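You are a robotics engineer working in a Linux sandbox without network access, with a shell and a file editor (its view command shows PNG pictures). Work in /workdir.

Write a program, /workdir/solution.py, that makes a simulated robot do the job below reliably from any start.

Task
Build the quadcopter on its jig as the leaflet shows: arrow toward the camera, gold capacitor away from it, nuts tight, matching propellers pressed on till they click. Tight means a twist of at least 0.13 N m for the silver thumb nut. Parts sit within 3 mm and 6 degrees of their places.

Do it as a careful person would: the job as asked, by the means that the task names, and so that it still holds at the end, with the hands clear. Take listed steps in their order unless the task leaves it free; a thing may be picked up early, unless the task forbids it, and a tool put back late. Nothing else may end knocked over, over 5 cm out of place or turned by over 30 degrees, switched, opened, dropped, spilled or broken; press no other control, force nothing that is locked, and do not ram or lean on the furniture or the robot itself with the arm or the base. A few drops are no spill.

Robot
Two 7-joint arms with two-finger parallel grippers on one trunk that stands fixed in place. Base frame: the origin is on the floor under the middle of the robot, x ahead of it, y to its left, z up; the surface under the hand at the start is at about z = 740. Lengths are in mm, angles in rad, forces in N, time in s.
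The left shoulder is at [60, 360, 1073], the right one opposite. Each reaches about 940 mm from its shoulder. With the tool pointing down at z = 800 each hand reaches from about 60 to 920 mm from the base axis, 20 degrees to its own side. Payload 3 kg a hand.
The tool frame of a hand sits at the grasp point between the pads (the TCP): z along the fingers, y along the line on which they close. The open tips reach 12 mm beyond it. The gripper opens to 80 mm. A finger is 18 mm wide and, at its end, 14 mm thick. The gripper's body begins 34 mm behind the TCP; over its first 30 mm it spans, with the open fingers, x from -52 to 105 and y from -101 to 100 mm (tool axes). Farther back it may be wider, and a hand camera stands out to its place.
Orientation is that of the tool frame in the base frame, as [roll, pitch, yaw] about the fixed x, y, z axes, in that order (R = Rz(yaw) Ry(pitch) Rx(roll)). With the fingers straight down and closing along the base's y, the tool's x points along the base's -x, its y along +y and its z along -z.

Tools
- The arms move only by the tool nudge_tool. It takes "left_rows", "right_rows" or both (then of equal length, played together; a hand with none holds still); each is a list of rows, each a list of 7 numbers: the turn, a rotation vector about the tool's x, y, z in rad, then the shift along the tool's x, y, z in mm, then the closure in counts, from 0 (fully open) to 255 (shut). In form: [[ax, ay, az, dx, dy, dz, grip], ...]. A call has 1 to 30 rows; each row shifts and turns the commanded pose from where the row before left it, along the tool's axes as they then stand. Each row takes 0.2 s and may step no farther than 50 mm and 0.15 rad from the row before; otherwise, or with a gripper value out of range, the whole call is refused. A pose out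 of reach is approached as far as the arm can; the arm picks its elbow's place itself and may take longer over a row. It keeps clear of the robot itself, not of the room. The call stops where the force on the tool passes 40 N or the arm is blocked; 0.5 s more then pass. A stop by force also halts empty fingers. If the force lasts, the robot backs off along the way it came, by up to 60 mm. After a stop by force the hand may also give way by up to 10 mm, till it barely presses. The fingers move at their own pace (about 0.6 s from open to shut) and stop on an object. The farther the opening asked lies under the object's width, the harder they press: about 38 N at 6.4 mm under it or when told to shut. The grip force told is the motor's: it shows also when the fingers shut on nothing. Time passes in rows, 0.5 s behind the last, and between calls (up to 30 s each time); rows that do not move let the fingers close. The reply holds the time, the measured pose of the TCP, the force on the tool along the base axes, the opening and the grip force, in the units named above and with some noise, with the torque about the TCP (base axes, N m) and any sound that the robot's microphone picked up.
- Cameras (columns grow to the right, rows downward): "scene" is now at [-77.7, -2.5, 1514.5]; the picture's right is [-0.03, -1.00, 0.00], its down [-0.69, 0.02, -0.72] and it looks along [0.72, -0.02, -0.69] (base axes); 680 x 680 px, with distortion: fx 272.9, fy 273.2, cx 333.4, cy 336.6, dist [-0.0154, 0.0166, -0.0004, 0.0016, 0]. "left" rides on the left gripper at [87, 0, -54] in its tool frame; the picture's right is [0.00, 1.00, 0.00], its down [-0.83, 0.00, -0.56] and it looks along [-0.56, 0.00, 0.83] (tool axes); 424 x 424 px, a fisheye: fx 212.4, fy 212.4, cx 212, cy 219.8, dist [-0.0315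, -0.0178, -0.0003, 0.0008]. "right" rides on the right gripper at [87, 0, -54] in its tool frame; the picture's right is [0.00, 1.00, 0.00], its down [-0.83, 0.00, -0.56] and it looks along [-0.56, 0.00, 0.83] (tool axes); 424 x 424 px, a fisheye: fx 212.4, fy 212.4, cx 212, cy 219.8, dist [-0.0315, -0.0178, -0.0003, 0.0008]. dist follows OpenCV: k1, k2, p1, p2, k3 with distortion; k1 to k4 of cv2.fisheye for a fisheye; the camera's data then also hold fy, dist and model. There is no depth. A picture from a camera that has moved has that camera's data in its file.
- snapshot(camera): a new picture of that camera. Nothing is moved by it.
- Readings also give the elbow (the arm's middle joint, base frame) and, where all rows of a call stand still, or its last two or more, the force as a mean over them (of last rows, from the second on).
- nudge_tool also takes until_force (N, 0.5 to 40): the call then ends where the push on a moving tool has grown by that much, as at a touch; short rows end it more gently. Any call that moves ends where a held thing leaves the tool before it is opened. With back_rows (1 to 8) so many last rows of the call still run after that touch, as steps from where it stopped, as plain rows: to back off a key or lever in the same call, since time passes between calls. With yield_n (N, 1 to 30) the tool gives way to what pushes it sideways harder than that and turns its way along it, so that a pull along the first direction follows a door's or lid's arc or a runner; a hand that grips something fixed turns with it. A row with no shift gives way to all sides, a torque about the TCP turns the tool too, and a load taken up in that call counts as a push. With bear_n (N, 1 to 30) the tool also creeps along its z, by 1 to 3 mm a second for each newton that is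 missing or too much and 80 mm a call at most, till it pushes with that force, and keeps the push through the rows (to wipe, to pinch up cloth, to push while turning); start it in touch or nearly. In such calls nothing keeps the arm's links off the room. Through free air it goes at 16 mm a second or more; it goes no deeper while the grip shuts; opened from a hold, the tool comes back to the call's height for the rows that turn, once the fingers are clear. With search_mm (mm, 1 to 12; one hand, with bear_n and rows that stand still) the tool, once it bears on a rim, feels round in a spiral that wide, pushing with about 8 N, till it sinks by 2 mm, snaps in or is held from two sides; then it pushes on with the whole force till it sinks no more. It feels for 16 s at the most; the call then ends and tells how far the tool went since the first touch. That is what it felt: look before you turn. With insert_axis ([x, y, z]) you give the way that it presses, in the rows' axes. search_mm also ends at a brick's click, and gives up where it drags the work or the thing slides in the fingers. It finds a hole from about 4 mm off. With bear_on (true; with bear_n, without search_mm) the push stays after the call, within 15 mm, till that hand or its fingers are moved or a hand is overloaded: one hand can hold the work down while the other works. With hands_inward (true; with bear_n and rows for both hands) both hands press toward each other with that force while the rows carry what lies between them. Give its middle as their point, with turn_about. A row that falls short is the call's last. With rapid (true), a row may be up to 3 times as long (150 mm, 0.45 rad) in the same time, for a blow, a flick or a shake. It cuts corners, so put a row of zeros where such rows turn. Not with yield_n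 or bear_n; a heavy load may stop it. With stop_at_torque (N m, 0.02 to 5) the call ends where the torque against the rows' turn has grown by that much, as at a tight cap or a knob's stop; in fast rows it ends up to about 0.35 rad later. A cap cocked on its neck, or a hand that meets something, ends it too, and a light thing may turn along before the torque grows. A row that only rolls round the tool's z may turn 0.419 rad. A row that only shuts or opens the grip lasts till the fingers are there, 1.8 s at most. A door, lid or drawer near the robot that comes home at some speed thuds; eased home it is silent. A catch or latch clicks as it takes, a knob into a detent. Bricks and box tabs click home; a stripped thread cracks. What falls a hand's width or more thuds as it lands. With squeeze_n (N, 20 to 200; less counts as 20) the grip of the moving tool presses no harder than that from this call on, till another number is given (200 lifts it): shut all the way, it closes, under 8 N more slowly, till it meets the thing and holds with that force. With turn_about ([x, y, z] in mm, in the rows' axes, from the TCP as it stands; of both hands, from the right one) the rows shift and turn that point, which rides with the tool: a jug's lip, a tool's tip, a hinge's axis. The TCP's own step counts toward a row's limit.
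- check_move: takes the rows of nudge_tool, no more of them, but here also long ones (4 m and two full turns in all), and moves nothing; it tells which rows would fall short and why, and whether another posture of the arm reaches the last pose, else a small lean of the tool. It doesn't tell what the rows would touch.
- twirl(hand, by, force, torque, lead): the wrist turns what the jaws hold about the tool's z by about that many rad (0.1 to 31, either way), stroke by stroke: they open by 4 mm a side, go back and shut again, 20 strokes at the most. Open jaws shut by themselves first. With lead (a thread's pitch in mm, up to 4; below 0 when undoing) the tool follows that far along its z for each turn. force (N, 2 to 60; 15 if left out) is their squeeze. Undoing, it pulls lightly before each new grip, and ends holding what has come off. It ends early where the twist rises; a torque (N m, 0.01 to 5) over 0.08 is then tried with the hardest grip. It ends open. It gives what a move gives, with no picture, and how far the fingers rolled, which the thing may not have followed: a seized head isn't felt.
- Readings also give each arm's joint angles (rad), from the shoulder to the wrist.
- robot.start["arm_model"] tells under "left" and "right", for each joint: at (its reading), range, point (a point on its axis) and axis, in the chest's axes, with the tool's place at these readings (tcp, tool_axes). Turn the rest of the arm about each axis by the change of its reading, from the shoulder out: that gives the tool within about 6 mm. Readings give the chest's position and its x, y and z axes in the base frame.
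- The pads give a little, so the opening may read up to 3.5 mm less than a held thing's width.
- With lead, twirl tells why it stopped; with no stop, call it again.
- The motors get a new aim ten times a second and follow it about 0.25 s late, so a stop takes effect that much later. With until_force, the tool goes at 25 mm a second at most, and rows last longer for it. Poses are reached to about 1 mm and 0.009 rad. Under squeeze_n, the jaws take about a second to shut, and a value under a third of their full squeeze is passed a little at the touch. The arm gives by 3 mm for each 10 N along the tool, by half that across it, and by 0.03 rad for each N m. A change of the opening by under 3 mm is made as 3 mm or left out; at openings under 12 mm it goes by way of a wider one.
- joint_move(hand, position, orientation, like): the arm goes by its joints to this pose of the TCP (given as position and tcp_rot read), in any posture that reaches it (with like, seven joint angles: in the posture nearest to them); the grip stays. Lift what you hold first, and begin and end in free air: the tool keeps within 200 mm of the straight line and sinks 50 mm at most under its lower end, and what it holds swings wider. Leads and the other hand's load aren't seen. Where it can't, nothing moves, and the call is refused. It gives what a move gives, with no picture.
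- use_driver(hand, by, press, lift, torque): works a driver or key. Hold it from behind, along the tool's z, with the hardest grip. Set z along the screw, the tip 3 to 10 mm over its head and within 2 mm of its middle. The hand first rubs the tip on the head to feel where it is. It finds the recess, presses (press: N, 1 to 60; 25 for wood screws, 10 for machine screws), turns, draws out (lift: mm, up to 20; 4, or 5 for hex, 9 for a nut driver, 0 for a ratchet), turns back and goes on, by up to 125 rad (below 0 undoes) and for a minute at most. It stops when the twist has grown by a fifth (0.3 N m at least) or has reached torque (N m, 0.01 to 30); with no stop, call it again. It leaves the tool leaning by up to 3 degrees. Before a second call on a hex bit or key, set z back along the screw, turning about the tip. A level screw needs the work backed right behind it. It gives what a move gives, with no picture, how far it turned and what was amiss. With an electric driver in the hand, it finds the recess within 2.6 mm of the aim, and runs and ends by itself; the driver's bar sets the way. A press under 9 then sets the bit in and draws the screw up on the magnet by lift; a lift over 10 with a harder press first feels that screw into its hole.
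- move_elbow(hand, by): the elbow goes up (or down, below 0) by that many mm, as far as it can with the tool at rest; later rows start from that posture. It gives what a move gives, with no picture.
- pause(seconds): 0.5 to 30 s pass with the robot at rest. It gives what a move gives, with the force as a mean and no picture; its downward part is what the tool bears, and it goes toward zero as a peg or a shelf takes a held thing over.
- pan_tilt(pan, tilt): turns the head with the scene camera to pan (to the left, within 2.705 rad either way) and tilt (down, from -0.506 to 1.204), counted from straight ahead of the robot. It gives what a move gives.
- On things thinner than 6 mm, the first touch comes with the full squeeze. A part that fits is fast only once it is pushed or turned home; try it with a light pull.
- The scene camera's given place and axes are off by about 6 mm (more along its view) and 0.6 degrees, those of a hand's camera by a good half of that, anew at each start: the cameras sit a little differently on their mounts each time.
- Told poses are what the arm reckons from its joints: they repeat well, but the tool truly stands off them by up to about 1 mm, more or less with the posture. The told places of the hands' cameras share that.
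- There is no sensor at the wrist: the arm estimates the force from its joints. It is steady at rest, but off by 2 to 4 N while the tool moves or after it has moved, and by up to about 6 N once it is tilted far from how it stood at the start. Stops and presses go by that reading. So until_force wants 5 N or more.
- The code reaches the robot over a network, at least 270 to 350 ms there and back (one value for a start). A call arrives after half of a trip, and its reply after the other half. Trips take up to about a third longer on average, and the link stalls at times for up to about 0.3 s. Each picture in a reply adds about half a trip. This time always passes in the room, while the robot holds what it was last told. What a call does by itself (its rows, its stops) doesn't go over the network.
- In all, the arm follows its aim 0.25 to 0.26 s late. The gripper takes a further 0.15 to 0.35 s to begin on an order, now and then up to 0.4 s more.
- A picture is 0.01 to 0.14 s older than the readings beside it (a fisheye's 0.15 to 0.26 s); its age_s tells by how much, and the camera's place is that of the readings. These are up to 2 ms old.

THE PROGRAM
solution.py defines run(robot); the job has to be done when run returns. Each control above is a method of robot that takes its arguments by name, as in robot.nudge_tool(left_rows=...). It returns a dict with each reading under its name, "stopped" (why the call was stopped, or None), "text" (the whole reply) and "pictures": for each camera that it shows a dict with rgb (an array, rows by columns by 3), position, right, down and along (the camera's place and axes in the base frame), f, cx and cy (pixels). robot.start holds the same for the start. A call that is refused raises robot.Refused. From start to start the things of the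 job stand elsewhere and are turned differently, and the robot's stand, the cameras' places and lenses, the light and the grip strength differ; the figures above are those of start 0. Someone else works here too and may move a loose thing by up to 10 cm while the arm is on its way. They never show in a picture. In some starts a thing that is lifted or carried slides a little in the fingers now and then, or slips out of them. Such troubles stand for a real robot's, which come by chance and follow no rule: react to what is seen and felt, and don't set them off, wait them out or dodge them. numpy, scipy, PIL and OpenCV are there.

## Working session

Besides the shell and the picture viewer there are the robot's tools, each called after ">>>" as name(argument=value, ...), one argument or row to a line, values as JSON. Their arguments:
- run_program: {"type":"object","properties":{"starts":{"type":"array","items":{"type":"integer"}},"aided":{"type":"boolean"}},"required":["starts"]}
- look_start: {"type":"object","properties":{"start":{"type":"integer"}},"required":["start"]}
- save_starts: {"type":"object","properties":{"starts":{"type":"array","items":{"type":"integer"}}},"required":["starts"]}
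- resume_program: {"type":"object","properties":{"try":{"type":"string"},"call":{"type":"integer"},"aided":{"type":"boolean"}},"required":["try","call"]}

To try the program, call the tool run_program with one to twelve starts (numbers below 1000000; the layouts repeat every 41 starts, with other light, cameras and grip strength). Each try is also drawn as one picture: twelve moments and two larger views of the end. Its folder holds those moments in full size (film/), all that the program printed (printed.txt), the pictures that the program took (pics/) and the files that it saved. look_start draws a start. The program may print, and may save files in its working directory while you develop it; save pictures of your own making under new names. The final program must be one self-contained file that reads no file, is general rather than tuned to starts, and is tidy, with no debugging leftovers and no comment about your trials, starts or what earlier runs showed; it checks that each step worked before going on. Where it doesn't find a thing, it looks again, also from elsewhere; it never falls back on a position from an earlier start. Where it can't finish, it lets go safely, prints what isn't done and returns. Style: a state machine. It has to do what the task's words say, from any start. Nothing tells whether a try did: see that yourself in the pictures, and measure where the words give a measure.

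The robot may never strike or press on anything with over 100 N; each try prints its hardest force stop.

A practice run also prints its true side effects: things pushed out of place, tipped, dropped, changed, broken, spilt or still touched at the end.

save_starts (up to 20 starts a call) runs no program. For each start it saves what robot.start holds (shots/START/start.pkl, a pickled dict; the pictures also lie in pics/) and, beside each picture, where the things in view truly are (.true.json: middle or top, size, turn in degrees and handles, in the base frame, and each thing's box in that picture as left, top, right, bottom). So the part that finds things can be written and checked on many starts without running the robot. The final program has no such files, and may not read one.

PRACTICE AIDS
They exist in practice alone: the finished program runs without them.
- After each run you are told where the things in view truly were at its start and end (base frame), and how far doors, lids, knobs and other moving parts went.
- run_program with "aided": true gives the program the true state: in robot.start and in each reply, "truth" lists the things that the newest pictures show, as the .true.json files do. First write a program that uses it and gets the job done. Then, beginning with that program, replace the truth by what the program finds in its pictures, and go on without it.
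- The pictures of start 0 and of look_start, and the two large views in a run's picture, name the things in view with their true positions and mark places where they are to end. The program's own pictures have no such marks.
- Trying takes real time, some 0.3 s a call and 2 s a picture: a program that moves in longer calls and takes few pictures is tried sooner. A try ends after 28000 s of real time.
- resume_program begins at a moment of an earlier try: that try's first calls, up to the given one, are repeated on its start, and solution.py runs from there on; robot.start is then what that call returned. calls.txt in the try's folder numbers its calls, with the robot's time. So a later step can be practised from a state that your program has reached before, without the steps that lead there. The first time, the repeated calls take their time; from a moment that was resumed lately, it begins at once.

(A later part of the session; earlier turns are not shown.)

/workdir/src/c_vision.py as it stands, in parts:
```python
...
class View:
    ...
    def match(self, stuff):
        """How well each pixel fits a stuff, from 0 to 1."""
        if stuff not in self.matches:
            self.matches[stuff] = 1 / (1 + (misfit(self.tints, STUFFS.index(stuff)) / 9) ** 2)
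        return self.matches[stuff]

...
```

>>> run_program(
  starts=[53,54,57,62,65,72,75,73],
  aided=true,
)

```text
start 53: the program ran to its end; ended at 2126 s after 757 calls; force stops 0; side effects: none; picture: runs/020_start53/film.png
truly, at the start (base frame, mm): orange motor arm middle [679.0, 459.0, 778.0], turned 1.0 degrees; green motor arm middle [680.0, 399.0, 778.0], turned 1.0 degrees; orange motor arm middle [682.0, 279.0, 778.0], turned 1.0 degrees; green motor arm middle [681.0, 339.0, 778.0], turned 1.0 degrees; speed controller middle [773.0, -282.0, 763.0], turned -82.0 degrees; flight controller middle [858.0, -270.0, 763.0], turned -82.0 degrees; top plate middle [836.0, -400.0, 765.0], turned -82.0 degrees; red sleeve middle [688.0, -279.0, 763.0], turned -82.0 degrees; red sleeve middle [696.0, -338.0, 763.0], turned -82.0 degrees; red sleeve middle [704.0, -398.0, 763.0], turned -82.0 degrees; red sleeve middle [713.0, -457.0, 763.0], turned -82.0 degrees; small orange propeller middle [884.0, 340.0, 750.0], turned 14.0 degrees; small green propeller middle [833.0, 444.0, 750.0], turned 13.0 degrees; small orange propeller middle [882.0, 166.0, 750.0], turned -8.0 degrees; small green propeller middle [846.0, 260.0, 750.0], turned -32.0 degrees; silver thumb nut middle [623.0, -288.0, 755.0], turned -172.0 degrees
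truly, at the end (base frame, mm): orange motor arm middle [698.0, 55.0, 780.0], turned 133.0 degrees; green motor arm middle [696.0, -54.0, 780.0], turned -135.0 degrees; orange motor arm middle [804.0, -53.0, 780.0], turned -44.0 degrees; green motor arm middle [804.0, 54.0, 780.0], turned 45.0 degrees; speed controller middle [754.0, 0.0, 774.0], turned -91.0 degrees; flight controller middle [750.0, 0.0, 783.0], turned -91.0 degrees; top plate middle [750.0, 1.0, 806.0], turned -90.0 degrees; red sleeve middle [782.0, -32.0, 784.0], turned -63.0 degrees; red sleeve middle [718.0, -32.0, 784.0], turned -70.0 degrees; red sleeve middle [718.0, 33.0, 784.0], turned -85.0 degrees; small orange propeller middle [665.0, 91.0, 797.0], turned -46.0 degrees; small green propeller middle [838.0, 88.0, 797.0], turned 46.0 degrees; small orange propeller middle [839.0, -88.0, 797.0], turned -45.0 degrees; small green propeller middle [661.0, -88.0, 797.0], turned 44.0 degrees; silver thumb nut middle [782.0, 32.0, 809.0], turned 169.0 degrees; silver thumb nut middle [782.0, -32.0, 809.0], turned 143.0 degrees
The quadcopter is built.

start 54: the program ran to its end; ended at 2771 s after 760 calls; force stops 0; side effects: none; picture: runs/020_start54/film.png
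truly, at the start (base frame, mm): orange motor arm middle [654.0, 392.0, 778.0], turned -2.0 degrees; green motor arm middle [652.0, 332.0, 778.0], turned -2.0 degrees; orange motor arm middle [649.0, 212.0, 778.0], turned -2.0 degrees; green motor arm middle [651.0, 272.0, 778.0], turned -2.0 degrees; speed controller middle [795.0, -207.0, 763.0], turned -98.0 degrees; flight controller middle [880.0, -218.0, 763.0], turned -98.0 degrees; top plate middle [824.0, -337.0, 765.0], turned -98.0 degrees; red sleeve middle [713.0, -181.0, 763.0], turned -98.0 degrees; red sleeve middle [706.0, -240.0, 763.0], turned -98.0 degrees; red sleeve middle [698.0, -300.0, 763.0], turned -98.0 degrees; red sleeve middle [690.0, -359.0, 763.0], turned -98.0 degrees; small orange propeller middle [900.0, 349.0, 750.0], turned -19.0 degrees; small green propeller middle [883.0, 437.0, 750.0], turned 3.0 degrees; small orange propeller middle [908.0, 261.0, 750.0], turned -2.0 degrees; small green propeller middle [722.0, 107.0, 750.0], turned -24.0 degrees; silver thumb nut middle [649.0, -172.0, 755.0], turned 172.0 degrees
truly, at the end (base frame, mm): orange motor arm middle [697.0, 54.0, 780.0], turned 134.0 degrees; green motor arm middle [696.0, -53.0, 780.0], turned -135.0 degrees; orange motor arm middle [804.0, -53.0, 780.0], turned -44.0 degrees; green motor arm middle [805.0, 52.0, 780.0], turned 43.0 degrees; speed controller middle [754.0, 0.0, 774.0], turned -90.0 degrees; flight controller middle [750.0, 0.0, 783.0], turned -90.0 degrees; top plate middle [750.0, 0.0, 806.0], turned -91.0 degrees; red sleeve middle [781.0, -32.0, 784.0], turned -127.0 degrees; red sleeve middle [717.0, -32.0, 784.0], turned -86.0 degrees; red sleeve middle [718.0, 33.0, 784.0],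 turned -109.0 degrees; small orange propeller middle [663.0, 89.0, 797.0], turned -45.0 degrees; small green propeller middle [841.0, 85.0, 797.0], turned 43.0 degrees; small orange propeller middle [839.0, -87.0, 797.0], turned 138.0 degrees; small green propeller middle [661.0, -88.0, 797.0], turned 44.0 degrees; silver thumb nut middle [782.0, 32.0, 809.0], turned 143.0 degrees; silver thumb nut middle [782.0, -32.0, 809.0], turned 123.0 degrees
The quadcopter is built.

start 57: the program ran to its end; ended at 1835 s after 872 calls; force stops 1, the hardest at 40 N; side effects: none; picture: runs/020_start57/film.png
truly, at the start (base frame, mm): orange motor arm middle [662.0, 428.0, 778.0], turned -3.0 degrees; green motor arm middle [659.0, 368.0, 778.0], turned -3.0 degrees; orange motor arm middle [654.0, 248.0, 778.0], turned -3.0 degrees; green motor arm middle [656.0, 308.0, 778.0], turned -3.0 degrees; speed controller middle [745.0, -264.0, 763.0], turned -90.0 degrees; flight controller middle [831.0, -264.0, 763.0], turned -90.0 degrees; top plate middle [792.0, -389.0, 765.0], turned -90.0 degrees; red sleeve middle [661.0, -249.0, 763.0], turned -90.0 degrees; red sleeve middle [661.0, -309.0, 763.0], turned -90.0 degrees; red sleeve middle [661.0, -369.0, 763.0], turned -90.0 degrees; red sleeve middle [662.0, -429.0, 763.0], turned -90.0 degrees; small orange propeller middle [813.0, 350.0, 750.0], turned 13.0 degrees; small green propeller middle [834.0, 449.0, 750.0], turned 21.0 degrees; small orange propeller middle [937.0, 273.0, 750.0], turned -2.0 degrees; small green propeller middle [815.0, 173.0, 750.0], turned 19.0 degrees; silver thumb nut middle [596.0, -250.0, 755.0], turned -180.0 degrees
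truly, at the end (base frame, mm): orange motor arm middle [696.0, 54.0, 779.0], turned 135.0 degrees; green motor arm middle [696.0, -54.0, 779.0], turned -134.0 degrees; orange motor arm middle [804.0, -53.0, 779.0], turned -44.0 degrees; green motor arm middle [804.0, 53.0, 779.0], turned 44.0 degrees; speed controller middle [754.0, 0.0, 774.0], turned -90.0 degrees; flight controller middle [750.0, 0.0, 783.0], turned -90.0 degrees; top plate middle [792.0, -389.0, 765.0], turned -90.0 degrees; red sleeve middle [782.0, 32.0, 784.0], turned -80.0 degrees; red sleeve middle [782.0, -32.0, 784.0], turned -126.0 degrees; red sleeve middle [717.0, -31.0, 784.0], turned -67.0 degrees; red sleeve middle [718.0, 33.0, 784.0], turned -66.0 degrees; small orange propeller middle [813.0, 350.0, 750.0], turned 13.0 degrees; small green propeller middle [834.0, 449.0, 750.0], turned 21.0 degrees; small orange propeller middle [937.0, 273.0, 750.0], turned -2.0 degrees; small green propeller middle [815.0, 173.0, 750.0], turned 19.0 degrees; silver thumb nut middle [596.0, -249.0, 755.0], turned -180.0 degrees
near left sleeve: the part doesn't seem to sit on its seat
near left sleeve: the part isn't to be seen
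near left sleeve: the part isn't to be seen
near left sleeve: the part isn't to be seen
Not done: near left sleeve, top plate, far left nut, far right nut, near right nut, near left nut, far right propeller, near right propeller, near left propeller, far left propeller

start 62: the program ran to its end; ended at 2045 s after 663 calls; force stops 0; side effects: none; picture: runs/020_start62/film.png
truly, at the start (base frame, mm): orange motor arm middle [680.0, 352.0, 778.0], turned -1.0 degrees; green motor arm middle [679.0, 292.0, 778.0], turned -1.0 degrees; orange motor arm middle [677.0, 172.0, 778.0], turned -1.0 degrees; green motor arm middle [678.0, 232.0, 778.0], turned -1.0 degrees; speed controller middle [793.0, -215.0, 763.0], turned -82.0 degrees; flight controller middle [879.0, -203.0, 763.0], turned -82.0 degrees; top plate middle [856.0, -332.0, 765.0], turned -82.0 degrees; red sleeve middle [708.0, -211.0, 763.0], turned -82.0 degrees; red sleeve middle [716.0, -270.0, 763.0], turned -82.0 degrees; red sleeve middle [724.0, -330.0, 763.0], turned -82.0 degrees; red sleeve middle [732.0, -389.0, 763.0], turned -82.0 degrees; small orange propeller middle [911.0, 365.0, 750.0], turned -2.0 degrees; small green propeller middle [852.0, 438.0, 750.0], turned 30.0 degrees; small orange propeller middle [910.0, 295.0, 750.0], turned -9.0 degrees; small green propeller middle [889.0, 131.0, 750.0], turned -31.0 degrees; silver thumb nut middle [644.0, -219.0, 755.0], turned -172.0 degrees
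truly, at the end (base frame, mm): orange motor arm middle [698.0, 55.0, 780.0], turned 133.0 degrees; green motor arm middle [696.0, -54.0, 780.0], turned -136.0 degrees; orange motor arm middle [803.0, -55.0, 780.0], turned -45.0 degrees; green motor arm middle [805.0, 52.0, 780.0], turned 42.0 degrees; speed controller middle [754.0, 0.0, 774.0], turned -91.0 degrees; flight controller middle [750.0, 0.0, 783.0], turned -91.0 degrees; top plate middle [750.0, -1.0, 806.0], turned -91.0 degrees; red sleeve middle [783.0, 31.0, 784.0], turned -81.0 degrees; red sleeve middle [781.0, -33.0, 784.0], turned -112.0 degrees; red sleeve middle [718.0, -32.0, 784.0], turned -67.0 degrees; red sleeve middle [718.0, 32.0, 784.0], turned -95.0 degrees; small orange propeller middle [911.0, 365.0, 750.0], turned -2.0 degrees; small green propeller middle [852.0, 438.0, 750.0], turned 30.0 degrees; small orange propeller middle [837.0, -90.0, 797.0], turned -47.0 degrees; small green propeller middle [760.0, 103.0, 758.0], turned -118.0 degrees; silver thumb nut middle [782.0, 31.0, 809.0], turned 151.0 degrees
near right propeller: the fingers didn't get round the part as they should
REFUSED row 1 steps farther than a row can; nothing moved
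Not done: near right propeller, near left propeller, far left propeller

start 65: the program ran to its end; ended at 591 s after 288 calls; force stops 5, the hardest at 46 N; side effects: quad base was pushed out of place; picture: runs/020_start65/film.png
truly, at the start (base frame, mm): orange motor arm middle [651.0, 442.0, 778.0], turned -4.0 degrees; green motor arm middle [647.0, 382.0, 778.0], turned -4.0 degrees; orange motor arm middle [640.0, 263.0, 778.0], turned -4.0 degrees; green motor arm middle [643.0, 322.0, 778.0], turned -4.0 degrees; speed controller middle [821.0, -253.0, 763.0], turned -88.0 degrees; flight controller middle [907.0, -250.0, 763.0], turned -88.0 degrees; top plate middle [871.0, -377.0, 765.0], turned -88.0 degrees; red sleeve middle [736.0, -241.0, 763.0], turned -88.0 degrees; red sleeve middle [738.0, -301.0, 763.0], turned -88.0 degrees; red sleeve middle [740.0, -361.0, 763.0], turned -88.0 degrees; red sleeve middle [742.0, -421.0, 763.0], turned -88.0 degrees; small orange propeller middle [802.0, 366.0, 750.0], turned -1.0 degrees; small green propeller middle [807.0, 457.0, 750.0], turned -30.0 degrees; small orange propeller middle [812.0, 294.0, 750.0], turned -26.0 degrees; small green propeller middle [851.0, 121.0, 750.0], turned -40.0 degrees; silver thumb nut middle [671.0, -243.0, 755.0], turned -178.0 degrees
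truly, at the end (base frame, mm): orange motor arm middle [547.0, 215.0, 759.0], turned 135.0 degrees; green motor arm middle [549.0, 107.0, 758.0], turned -134.0 degrees; orange motor arm middle [657.0, 109.0, 779.0], turned -44.0 degrees; green motor arm middle [653.0, 215.0, 774.0], turned 46.0 degrees; speed controller middle [611.0, 161.0, 774.0], turned -90.0 degrees; flight controller middle [906.0, -250.0, 763.0], turned -88.0 degrees; top plate middle [871.0, -377.0, 765.0], turned -88.0 degrees; red sleeve middle [736.0, -242.0, 763.0], turned -89.0 degrees; red sleeve middle [738.0, -301.0, 763.0], turned -88.0 degrees; red sleeve middle [740.0, -361.0, 763.0], turned -88.0 degrees; red sleeve middle [742.0, -421.0, 763.0], turned -88.0 degrees; small orange propeller middle [802.0, 366.0, 750.0], turned -1.0 degrees; small green propeller middle [807.0, 457.0, 750.0], turned -30.0 degrees; small orange propeller middle [812.0, 294.0, 750.0], turned -26.0 degrees; small green propeller middle [851.0, 121.0, 750.0], turned -40.0 degrees; silver thumb nut middle [671.0, -243.0, 755.0], turned -178.0 degrees
speed controller: the part doesn't go down on its posts
speed controller: the part doesn't go down on its posts
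speed controller: the part lies differently than it seemed
speed controller: the part doesn't go down on its posts
speed controller: the part doesn't go down on its posts
speed controller: the part lies differently than it seemed
speed controller: the part doesn't go down on its posts
speed controller: the part doesn't go down on its posts
Not done: speed controller, flight controller, far left sleeve, far right sleeve, near right sleeve, near left sleeve, top plate, far left nut, far right nut, near right nut, near left nut, far right propeller, near right propeller, near left propeller, far left propeller

start 72: the program crashed; ended at 115 s after 53 calls; force stops 0; side effects: none; picture: runs/020_start72/film.png
truly, at the start (base frame, mm): orange motor arm middle [658.0, 411.0, 778.0], turned 3.0 degrees; green motor arm middle [661.0, 351.0, 778.0], turned 3.0 degrees; orange motor arm middle [667.0, 231.0, 778.0], turned 3.0 degrees; green motor arm middle [664.0, 291.0, 778.0], turned 3.0 degrees; speed controller middle [761.0, -266.0, 763.0], turned -83.0 degrees; flight controller middle [847.0, -256.0, 763.0], turned -83.0 degrees; top plate middle [821.0, -385.0, 765.0], turned -83.0 degrees; red sleeve middle [676.0, -261.0, 763.0], turned -83.0 degrees; red sleeve middle [683.0, -320.0, 763.0], turned -83.0 degrees; red sleeve middle [690.0, -380.0, 763.0], turned -83.0 degrees; red sleeve middle [697.0, -440.0, 763.0], turned -83.0 degrees; small orange propeller middle [875.0, 338.0, 750.0], turned 12.0 degrees; small green propeller middle [902.0, 423.0, 750.0], turned 21.0 degrees; small orange propeller middle [851.0, 165.0, 750.0], turned 0.0 degrees; small green propeller middle [796.0, 120.0, 750.0], turned -3.0 degrees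; silver thumb nut middle [612.0, -268.0, 755.0], turned -173.0 degrees
truly, at the end (base frame, mm): orange motor arm middle [658.0, 411.0, 778.0], turned 3.0 degrees; green motor arm middle [661.0, 351.0, 778.0], turned 3.0 degrees; orange motor arm middle [667.0, 231.0, 778.0], turned 3.0 degrees; green motor arm middle [664.0, 291.0, 778.0], turned 3.0 degrees; speed controller middle [761.0, -266.0, 763.0], turned -83.0 degrees; flight controller middle [847.0, -256.0, 763.0], turned -83.0 degrees; top plate middle [821.0, -385.0, 765.0], turned -83.0 degrees; red sleeve middle [676.0, -261.0, 763.0], turned -83.0 degrees; red sleeve middle [683.0, -320.0, 763.0], turned -83.0 degrees; red sleeve middle [690.0, -380.0, 763.0], turned -83.0 degrees; red sleeve middle [697.0, -440.0, 763.0], turned -83.0 degrees; small orange propeller middle [875.0, 338.0, 750.0], turned 12.0 degrees; small green propeller middle [902.0, 423.0, 750.0], turned 21.0 degrees; small orange propeller middle [851.0, 165.0, 750.0], turned 0.0 degrees; small green propeller middle [796.0, 120.0, 750.0], turned -3.0 degrees; silver thumb nut middle [612.0, -268.0, 755.0], turned -173.0 degrees
Traceback (most recent call last):
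  File "solution.py", line 1725, in run
    state = state()
  File "solution.py", line 1360, in survey
    views = [view for hand in self.hands[::-1] for view in self.overlook(hand, SURVEY)]
                                                           ~~~~~~~~~~~~~^^^^^^^^^^^^^^
  File "solution.py", line 1307, in overlook
    return self.tour(hand, [looking_at((x, y * hand.sign, self.table), heading * hand.sign, lean, 255)
           ~~~~~~~~~^^^^^^^^^^^^^^^^^^^^^^^^^^^^^^^^^^^^^^^^^^^^^^^^^^^^^^^^^^^^^^^^^^^^^^^^^^^^^^^^^^
  File "solution.py", line 1303, in tour
    views.append(hand.look())
                 ~~~~~~~~~^^
  File "solution.py", line 1663, in look
    v = _look(self); v.n = self.robot.last[0]; v.gap = self.gap
  File "solution.py", line 1025, in look
    return View(self.robot.snapshot(camera=self.side)["pictures"][self.side], self.gap, self.mount)
  File "solution.py", line 505, in __init__
    self.rgb = rgb / np.median(cv2.blur(rgb, (5, 5))[body[:, 1], body[:, 0]], axis=0)
                               ~~~~~~~~~~~~~~~~~~~~~^^^^^^^^^^^^^^^^^^^^^^^^
IndexError: index 424 is out of bounds for axis 0 with size 424

start 75: the program ran to its end; ended at 1566 s after 742 calls; force stops 0; side effects: none; picture: runs/020_start75/film.png
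truly, at the start (base frame, mm): orange motor arm middle [656.0, 405.0, 778.0], turned 4.0 degrees; green motor arm middle [661.0, 346.0, 778.0], turned 4.0 degrees; orange motor arm middle [669.0, 226.0, 778.0], turned 4.0 degrees; green motor arm middle [665.0, 286.0, 778.0], turned 4.0 degrees; speed controller middle [816.0, -250.0, 763.0], turned -85.0 degrees; flight controller middle [901.0, -242.0, 763.0], turned -85.0 degrees; top plate middle [873.0, -370.0, 765.0], turned -85.0 degrees; red sleeve middle [731.0, -242.0, 763.0], turned -85.0 degrees; red sleeve middle [736.0, -302.0, 763.0], turned -85.0 degrees; red sleeve middle [741.0, -362.0, 763.0], turned -85.0 degrees; red sleeve middle [747.0, -422.0, 763.0], turned -85.0 degrees; small orange propeller middle [826.0, 336.0, 750.0], turned -2.0 degrees; small green propeller middle [936.0, 402.0, 750.0], turned -23.0 degrees; small orange propeller middle [826.0, 290.0, 750.0], turned -1.0 degrees; small green propeller middle [759.0, 134.0, 750.0], turned -23.0 degrees; silver thumb nut middle [666.0, -248.0, 755.0], turned -175.0 degrees
truly, at the end (base frame, mm): orange motor arm middle [696.0, 53.0, 779.0], turned 135.0 degrees; green motor arm middle [698.0, -54.0, 779.0], turned -133.0 degrees; orange motor arm middle [804.0, -54.0, 779.0], turned -45.0 degrees; green motor arm middle [804.0, 53.0, 779.0], turned 45.0 degrees; speed controller middle [754.0, 0.0, 774.0], turned -90.0 degrees; flight controller middle [751.0, 0.0, 783.0], turned -90.0 degrees; top plate middle [873.0, -370.0, 765.0], turned -85.0 degrees; red sleeve middle [782.0, 32.0, 784.0], turned -78.0 degrees; red sleeve middle [782.0, -32.0, 784.0], turned -113.0 degrees; red sleeve middle [719.0, -32.0, 784.0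], turned -47.0 degrees; red sleeve middle [760.0, -110.0, 746.0], turned -45.0 degrees; small orange propeller middle [826.0, 336.0, 750.0], turned -2.0 degrees; small green propeller middle [936.0, 402.0, 750.0], turned -23.0 degrees; small orange propeller middle [826.0, 290.0, 750.0], turned -1.0 degrees; small green propeller middle [759.0, 134.0, 750.0], turned -23.0 degrees; silver thumb nut middle [666.0, -248.0, 755.0], turned -175.0 degrees
near right sleeve: the part doesn't seem to sit on its seat
near right sleeve: the part doesn't go down on its posts
near right sleeve: the part doesn't go down on its posts
near right sleeve: the part doesn't go down on its posts
near right sleeve: the part doesn't go down on its posts
near right sleeve: there is no way to take the part where it lies
Not done: near right sleeve, near left sleeve, top plate, far left nut, far right nut, near right nut, near left nut, far right propeller, near right propeller, near left propeller, far left propeller

start 73: the program ran to its end; ended at 2157 s after 754 calls; force stops 0; side effects: none; picture: runs/020_start73/film.png
truly, at the start (base frame, mm): orange motor arm middle [679.0, 332.0, 778.0], turned -8.0 degrees; green motor arm middle [671.0, 272.0, 778.0], turned -8.0 degrees; orange motor arm middle [654.0, 153.0, 778.0], turned -8.0 degrees; green motor arm middle [662.0, 213.0, 778.0], turned -8.0 degrees; speed controller middle [749.0, -272.0, 763.0], turned -83.0 degrees; flight controller middle [835.0, -261.0, 763.0], turned -83.0 degrees; top plate middle [811.0, -390.0, 765.0], turned -83.0 degrees; red sleeve middle [664.0, -268.0, 763.0], turned -83.0 degrees; red sleeve middle [672.0, -327.0, 763.0], turned -83.0 degrees; red sleeve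 middle [679.0, -387.0, 763.0], turned -83.0 degrees; red sleeve middle [687.0, -446.0, 763.0], turned -83.0 degrees; small orange propeller middle [908.0, 321.0, 750.0], turned 1.0 degrees; small green propeller middle [869.0, 418.0, 750.0], turned -1.0 degrees; small orange propeller middle [892.0, 265.0, 750.0], turned 2.0 degrees; small green propeller middle [878.0, 133.0, 750.0], turned -14.0 degrees; silver thumb nut middle [600.0, -276.0, 755.0], turned -173.0 degrees
truly, at the end (base frame, mm): orange motor arm middle [697.0, 55.0, 780.0], turned 134.0 degrees; green motor arm middle [696.0, -54.0, 780.0], turned -135.0 degrees; orange motor arm middle [802.0, -55.0, 780.0], turned -47.0 degrees; green motor arm middle [804.0, 52.0, 780.0], turned 44.0 degrees; speed controller middle [754.0, 0.0, 774.0], turned -91.0 degrees; top plate middle [750.0, 0.0, 806.0], turned -91.0 degrees; red sleeve middle [782.0, -33.0, 784.0], turned -97.0 degrees; red sleeve middle [717.0, -32.0, 784.0], turned -65.0 degrees; red sleeve middle [719.0, 32.0, 784.0], turned -67.0 degrees; small orange propeller middle [663.0, 90.0, 797.0], turned -45.0 degrees; small green propeller middle [840.0, 86.0, 797.0], turned 41.0 degrees; small orange propeller middle [836.0, -91.0, 797.0], turned 133.0 degrees; small green propeller middle [661.0, -88.0, 797.0], turned 44.0 degrees; silver thumb nut middle [783.0, 31.0, 809.0], turned 170.0 degrees; silver thumb nut middle [781.0, -33.0, 809.0], turned 144.0 degrees; silver thumb nut middle [717.0, -32.0, 809.0], turned -176.0 degrees
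The quadcopter is built.
```

```bash
cd /workdir; cat > dev/lg.sh <<'E'
#!/bin/bash
# usage: lg.sh run from to [maxlines]
awk -v a=$2 -v b=$3 'match($0,/^\[[0-9]+\]/){n=substr($0,2,RLENGTH-2)+0} n>=a&&n<=b' /workdir/runs/$1/log.txt | grep -vE "^\[[0-9]+\] (take_stock|next_step)" | sed -E -e "s/'hand': //; s/ M\[[^]]*\]//; s/nudge_tool //; s/'until_force'/uf/; s/ \([0-9]+s cpu [0-9]+\)//; s/, 'stopped in row.*//; s/stopped in row ([0-9]+) \((left|right) hand\): the force on the tool/r\1/; s/ t[0-9.]+ / /; s/ +/ /g; s/, 'insert_axis[^}]*//" | cut -c1-${W:-170} | head -${4:-60}
E
chmod +x dev/lg.sh; grep -E "mount|   jig" runs/020_start*/log.txt | cut -c10-; dev/lg.sh 020_start72 0 60 | grep refine | cut -c1-140
```

```text
start53/log.txt:   mount [-2.73 -0.51 -6.52  0.02  0.36  0.18]
start53/log.txt:   mount [ 1.6   3.66  3.4  -0.71 -0.11  0.17]
start53/log.txt:   jig [749.39  -0.44 739.73   0.     0.    -0.07]
start54/log.txt:   mount [3.69 3.33 1.75 0.25 0.1  0.18]
start54/log.txt:   mount [-2.36 -1.48  1.58 -0.13  0.25 -0.23]
start54/log.txt:   jig [749.49  -0.58 740.28   0.     0.     0.08]
start57/log.txt:   mount [ 0.64 -3.47  1.78 -0.24  0.34 -0.06]
start57/log.txt:   mount [-1.36  3.53  0.76  0.33  0.03  0.41]
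start57/log.txt:   jig [749.86  -0.19 739.74   0.     0.    -0.05]
start62/log.txt:   mount [-1.11 -1.32  5.71 -0.21 -0.    0.23]
start62/log.txt:   mount [ 4.7  -2.8   2.39  0.01 -0.41 -0.27]
start62/log.txt:   jig [750.63  -0.36 740.66   0.     0.     0.01]
start65/log.txt:   mount [ 1.21 -0.31 -2.55 -0.38 -0.    0.02]
start65/log.txt:   mount [ 0.15 -0.4   1.69 -0.04  0.19  0.04]
start65/log.txt:   jig [750.24  -0.26 740.42   0.     0.    -0.01]
start72/log.txt:   mount [ 0.24 -5.01  8.8  -0.08  0.42  0.12]
start72/log.txt:   mount [-2.52  0.87 -5.44 -0.23  0.06  0.14]
start72/log.txt:   jig [750.37  -0.26 741.12   0.     0.    -0.09]
start73/log.txt:   mount [ 3.17 -3.61 -1.1  -0.02  0.06  0.22]
start73/log.txt:   mount [ 4.99  1.54  5.62 -0.33  0.31 -0.09]
start73/log.txt:   jig [750.37  -1.09 740.77   0.     0.    -0.11]
start75/log.txt:   mount [-0.4  -2.2   2.33 -0.65 -0.09 -0.02]
start75/log.txt:   mount [ 0.1   2.37  1.79 -0.32 -0.05  0.24]
start75/log.txt:   jig [749.46   0.08 740.34   0.     0.    -0.12]
 refine ['jig'] [5] d [-3.74 0.73 -8.03 0. -0. 0.54] at [747.3 -2.58 750.79 179.71] tilt 0 agreed 0.80
 refine ['jig'] [5] d [ 0.14 0. -0.26 -0. 0. -0. ] at [747.44 -2.58 750.53 -0.29] tilt 0 agreed 0.92
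 refine ['jig'] [10] d [-4.89 -1.91 2.14 -0.26 0.11 0.84] at [744.59 -2.31 748.72 -0.45] tilt 0 agreed 0.87
 refine ['jig'] [13] d [ 5.31 0.54 -0.94 -0.36 0.01 1.32] at [748.84 -2.28 750.51 -0.32] tilt 0 agreed 0.86
 refine ['jig'] [16] d [ 0.57 0.84 -1.06 -0.14 -0.3 -0.19] at [750.88 -2. 750.72 -0.24] tilt 0 agreed 0.85
 refine ['jig'] [18] d [ 0.78 0.14 -0.91 0.01 0.42 0.34] at [747.05 2.12 749.95 -0.38] tilt 0 agreed 0.86
 refine ['jig'] [21] d [-0.56 -1.74 -1.73 0.28 0.41 0.63] at [748.62 1.14 750.68 -0.31] tilt 0 agreed 0.79
 refine ['jig'] [23] d [-0.68 -0.26 -5.42 0.46 0.09 0.23] at [749.44 1.27 751. -0.21] tilt 0 agreed 0.82
 refine ['jig'] [28] d [-1.2 -0.18 0.46 -0.11 0.21 -0.26] at [755.07 2.11 737.52 -0.05] tilt 0 agreed 0.88
 refine ['jig'] [30] d [ 5.3 0.54 -1.24 -0.06 0.19 1.59] at [752.39 2.24 736.62 0.04] tilt 0 agreed 0.87
 refine ['jig'] [32] d [-0.09 -1.06 0.17 0.28 0.18 0.79] at [753.21 -0.49 736.26 0.05] tilt 0 agreed 0.88
 refine ['jig'] [35] d [-0.52 -0.3 0.37 -0.25 -0.03 0.23] at [750.04 3.52 736.88 0.04] tilt 0 agreed 0.90
 refine ['jig'] [37] d [ 0.18 0.07 -0.76 -0.05 -0.2 -0.11] at [748.35 0.78 736.55 0.07] tilt 0 agreed 0.83
 refine ['jig'] [39] d [-1.1 -0.04 -3.36 0.13 -0.26 0.03] at [749.66 -1.93 736.75 0.07] tilt 0 agreed 0.81
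```

```bash
cd /workdir && grep -n -m1 "choose_part speed" runs/020_start65/log.txt; dev/lg.sh 020_start65 $(grep -m1 "choose_part speed" runs/020_start65/log.txt | tr -d '[' | cut -d']' -f1) 220 50
```

```text
189:[168] choose_part speed controller (284s cpu 40)
[168] choose_part near left motor arm
[168] choose_part speed controller
 plan right grip [ -0. 0. -13.5 0. 0. 0. ] open 13 cost 4.2 twist 6 spare 36
[168] measure_part speed controller
 refine ['speed controller'] [174, 176] d [-0.1 -0.21 0.36 0. 0. 0.79] at [ 816.85 -253.12 757.93 2.04] tilt 0 agreed 0.84
 refine ['speed controller'] [174, 176] d [-0.01 -0.02 -0. -0. 0. 0.06] at [ 816.86 -253.11 757.93 -177.9 ] tilt 0 agreed 0.64
[176] grasp speed controller
 #178 {uf: 7.0} -> p[816.9, -253.0, 786.1] F[-0.1, 0.1, 1.6] g54.7/0.1 {}
 #179 {uf: 7.0} -> p[816.7, -253.1, 771.2] F[0.0, -1.5, 2.1] g54.7/0.1 {}
 held [-0.05 0.02 -0.23 0.09 0.11 -0.17] gap 41.4
[181] carry speed controller
[185] align speed controller
 refine ['speed controller'] [186] d [-0.66 -0.01 -0.74 0.13 0.05 -0.08] at [750.66 -0.9 795.5 -0.17] tilt 0 agreed 0.72
 refine ['speed controller'] [186] d [-0.78 0. -0.69 0.17 0.12 -0.05] at [750.53 -0.89 795.55 -0.14] tilt 0 agreed 0.71
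 refine ['speed controller'] [186] d [-0.73 0.01 2.28 0.15 0.11 -0.08] at [750.58 -0.9 795.52 -0.17] tilt 0 agreed 0.71
 refine ['speed controller'] [186] d [-0.59 -0.02 5.21 0.06 0.03 -0.16] at [750.7 -0.93 795.45 -0.25] tilt 0 agreed 0.55
 refine ['jig'] [186] d [ 0.36 -0.09 0.04 0.04 0.01 0.02] at [750.6 -0.35 740.46 0.01] tilt 0 agreed 0.82
 part vs seat [ 0.13 -0.46 27.33 0.26 -0.14 -0.18] held [ 0.6 -0.02 0.51 -0.04 0.16 -0.09]
[187] insert speed controller
 #188 {uf: 7.0} -> p[752.0, -0.5, 805.3] F[0.7, -0.3, 1.0] g41.4/33.1 {'stopped': 'r8 changed'
 #189 {'bear_n': 10, 'search_mm': 3} -> p[754.3, 0.6, 801.1] F[-2.1, -0.6, 0.2] g41.4/33.1 {'stopped': 'stopped in row 2 (right hand): it sank and bears again, or is held
 PRINT speed controller: the part doesn't go down on its posts
 part vs seat [ 3.29 0.76 25.63 -0.03 0.04 0.17] held [ 0.6 -0.02 0.51 -0.04 0.16 -0.09]
[190] align speed controller
 refine ['speed controller'] [191] d [-0.07 -0.01 0.02 -0.03 0.07 0. ] at [754.7 0.61 794.45 0.18] tilt 0 agreed 0.68
 refine ['speed controller'] [191] d [-0.19 -0.01 0.1 -0.03 0.15 -0.01] at [754.58 0.61 794.52 0.16] tilt 0 agreed 0.67
 refine ['speed controller'] [191] d [-0.13 -0. 3.05 -0.02 0.11 0. ] at [754.65 0.61 794.48 0.18] tilt 0 agreed 0.68
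 refine ['speed controller'] [191] d [-0.13 0.22 -1.61 0.01 -0.53 -0.3 ] at [754.64 0.84 786.82 -0.12] tilt 0 agreed 0.04
 refine ['jig'] [191] d [ 0.35 0.43 0.03 -0.04 0. -0. ] at [750.59 0.17 740.45 -0.01] tilt 0 agreed 0.54
 part vs seat [ 0.32 0.65 26.96 0.02 0.12 0.2 ] held [ 0.65 -0.03 0.49 -0.01 0.24 -0.09]
[195] insert speed controller
 #196 {uf: 7.0} -> p[752.0, 0.5, 807.6] F[-1.0, -1.1, 0.9] g41.4/32.9 {'stopped': 'r6 changed'
 #197 {'bear_n': 10, 'search_mm': 3} -> p[755.2, 0.8, 804.1] F[-2.4, -0.9, 0.0] g41.4/33.5 {'stopped': 'stopped in row 2 (right hand): it sank and bears again, or is held
 PRINT speed controller: the part doesn't go down on its posts
 part vs seat [ 2.85 0.82 26.71 -0.55 2.87 0.03] held [ 0.65 -0.03 0.49 -0.01 0.24 -0.09]
[198] set_aside speed controller
[198] set_down speed controller
 #200 {} -> p[752.3, -120.8, 783.8] F[-2.1, -0.4, 3.6] g41.4/32.7 {'stopped': 'r1 passed its limit at 41 N (the readings are from after the stop); the commanded pose is n
 #201 {} -> p[752.0, -121.5, 782.4] F[2.9, 1.5, 19.6] g41.4/33.1 {'stops so far': '1, the hardest at 41 N'}
 #202 {} -> p[751.7, -121.9, 781.6] F[4.1, 1.8, 37.0] g41.4/33.3 {'stops so far': '1, the hardest at 41 N'}
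 #203 {uf: 7.0} -> p[753.1, -121.9, 782.4] F[-0.7, -1.0, 5.3] g41.4/32.7 {'stopped': 'r4 passed its limit at 41 N (the readings are from after the stop); the commanded po
 #204 {} -> p[752.6, -121.5, 782.9] F[0.8, -0.4, 2.3] g41.4/33.0 {'stops so far': '2, the hardest at 41 N'}
 #205 {} -> p[752.4, -121.6, 783.6] F[-1.2, -0.6, 0.3] g55.4/0.0 {'stops so far': '2, the hardest at 41 N'}
 #206 {} -> p[751.3, -122.2, 823.9] F[-1.3, -0.1, -1.7] g55.4/0.0 {'stops so far': '2, the hardest at 41 N'}
[206] choose_part speed controller
 plan right grip [ -0.56 0. -14.1 0. 4. 0. ] open 13 cost 6.3 twist -25 spare 58
[206] measure_part speed controller
 #207 {} -> p[782.3, -87.2, 843.6] F[-0.3, -0.1, -0.2] g55.4/0.0 {'stops so far': '2, the hardest at 41 N'}
 #208 {} -> p[782.5, -87.5, 844.7] F[-1.1, 0.5, -0.8] g55.4/0.0 {'stops so far': '2, the hardest at 41 N'}
 #210 {} -> p[747.5, -122.2, 800.5] F[-1.0, -0.6, 1.4] g55.4/0.0 {'stops so far': '2, the hardest at 41 N'}
```

```bash
cd /workdir && ls && ls src dev && wc -l src/*.py && cat dev/mk.sh
```

```text
dev
pics
runs
shots
solution.py
src
start0
dev:
ba0.py
base.py
cam.py
drops.py
e1.py
e2.py
e3.py
e4.py
e5.py
ed.py
fit0.pkl
fit0.py
fit1.py
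fit2.pkl
fit2.py
fits.py
he1L.npy
hf.pkl
hooks.py
lg.sh
lib.py
mk.sh
old
shapes0.py
shapes1.py
st.py
t_drop.py
t_find.py
t_flip.py
t_plan.py
t_spot.py

src:
a_geom.py
b_models.py
c_vision.py
d_hand.py
e_plan.py
f_job.py
  165 src/a_geom.py
  299 src/b_models.py
  423 src/c_vision.py
  140 src/d_hand.py
  145 src/e_plan.py
  446 src/f_job.py
 1618 total
#!/bin/bash
# usage: mk.sh 'python code that updates CFG'
cd /workdir
cat src/*.py > solution.py
if [ "$1" != "final" ]; then python3 - "$1" <<'P'
import sys
open('/workdir/solution.py','a').write(open('/workdir/dev/hooks.py').read().replace('#CFG#',sys.argv[1]))
P
fi
python3 -m py_compile solution.py && rm -rf __pycache__
```

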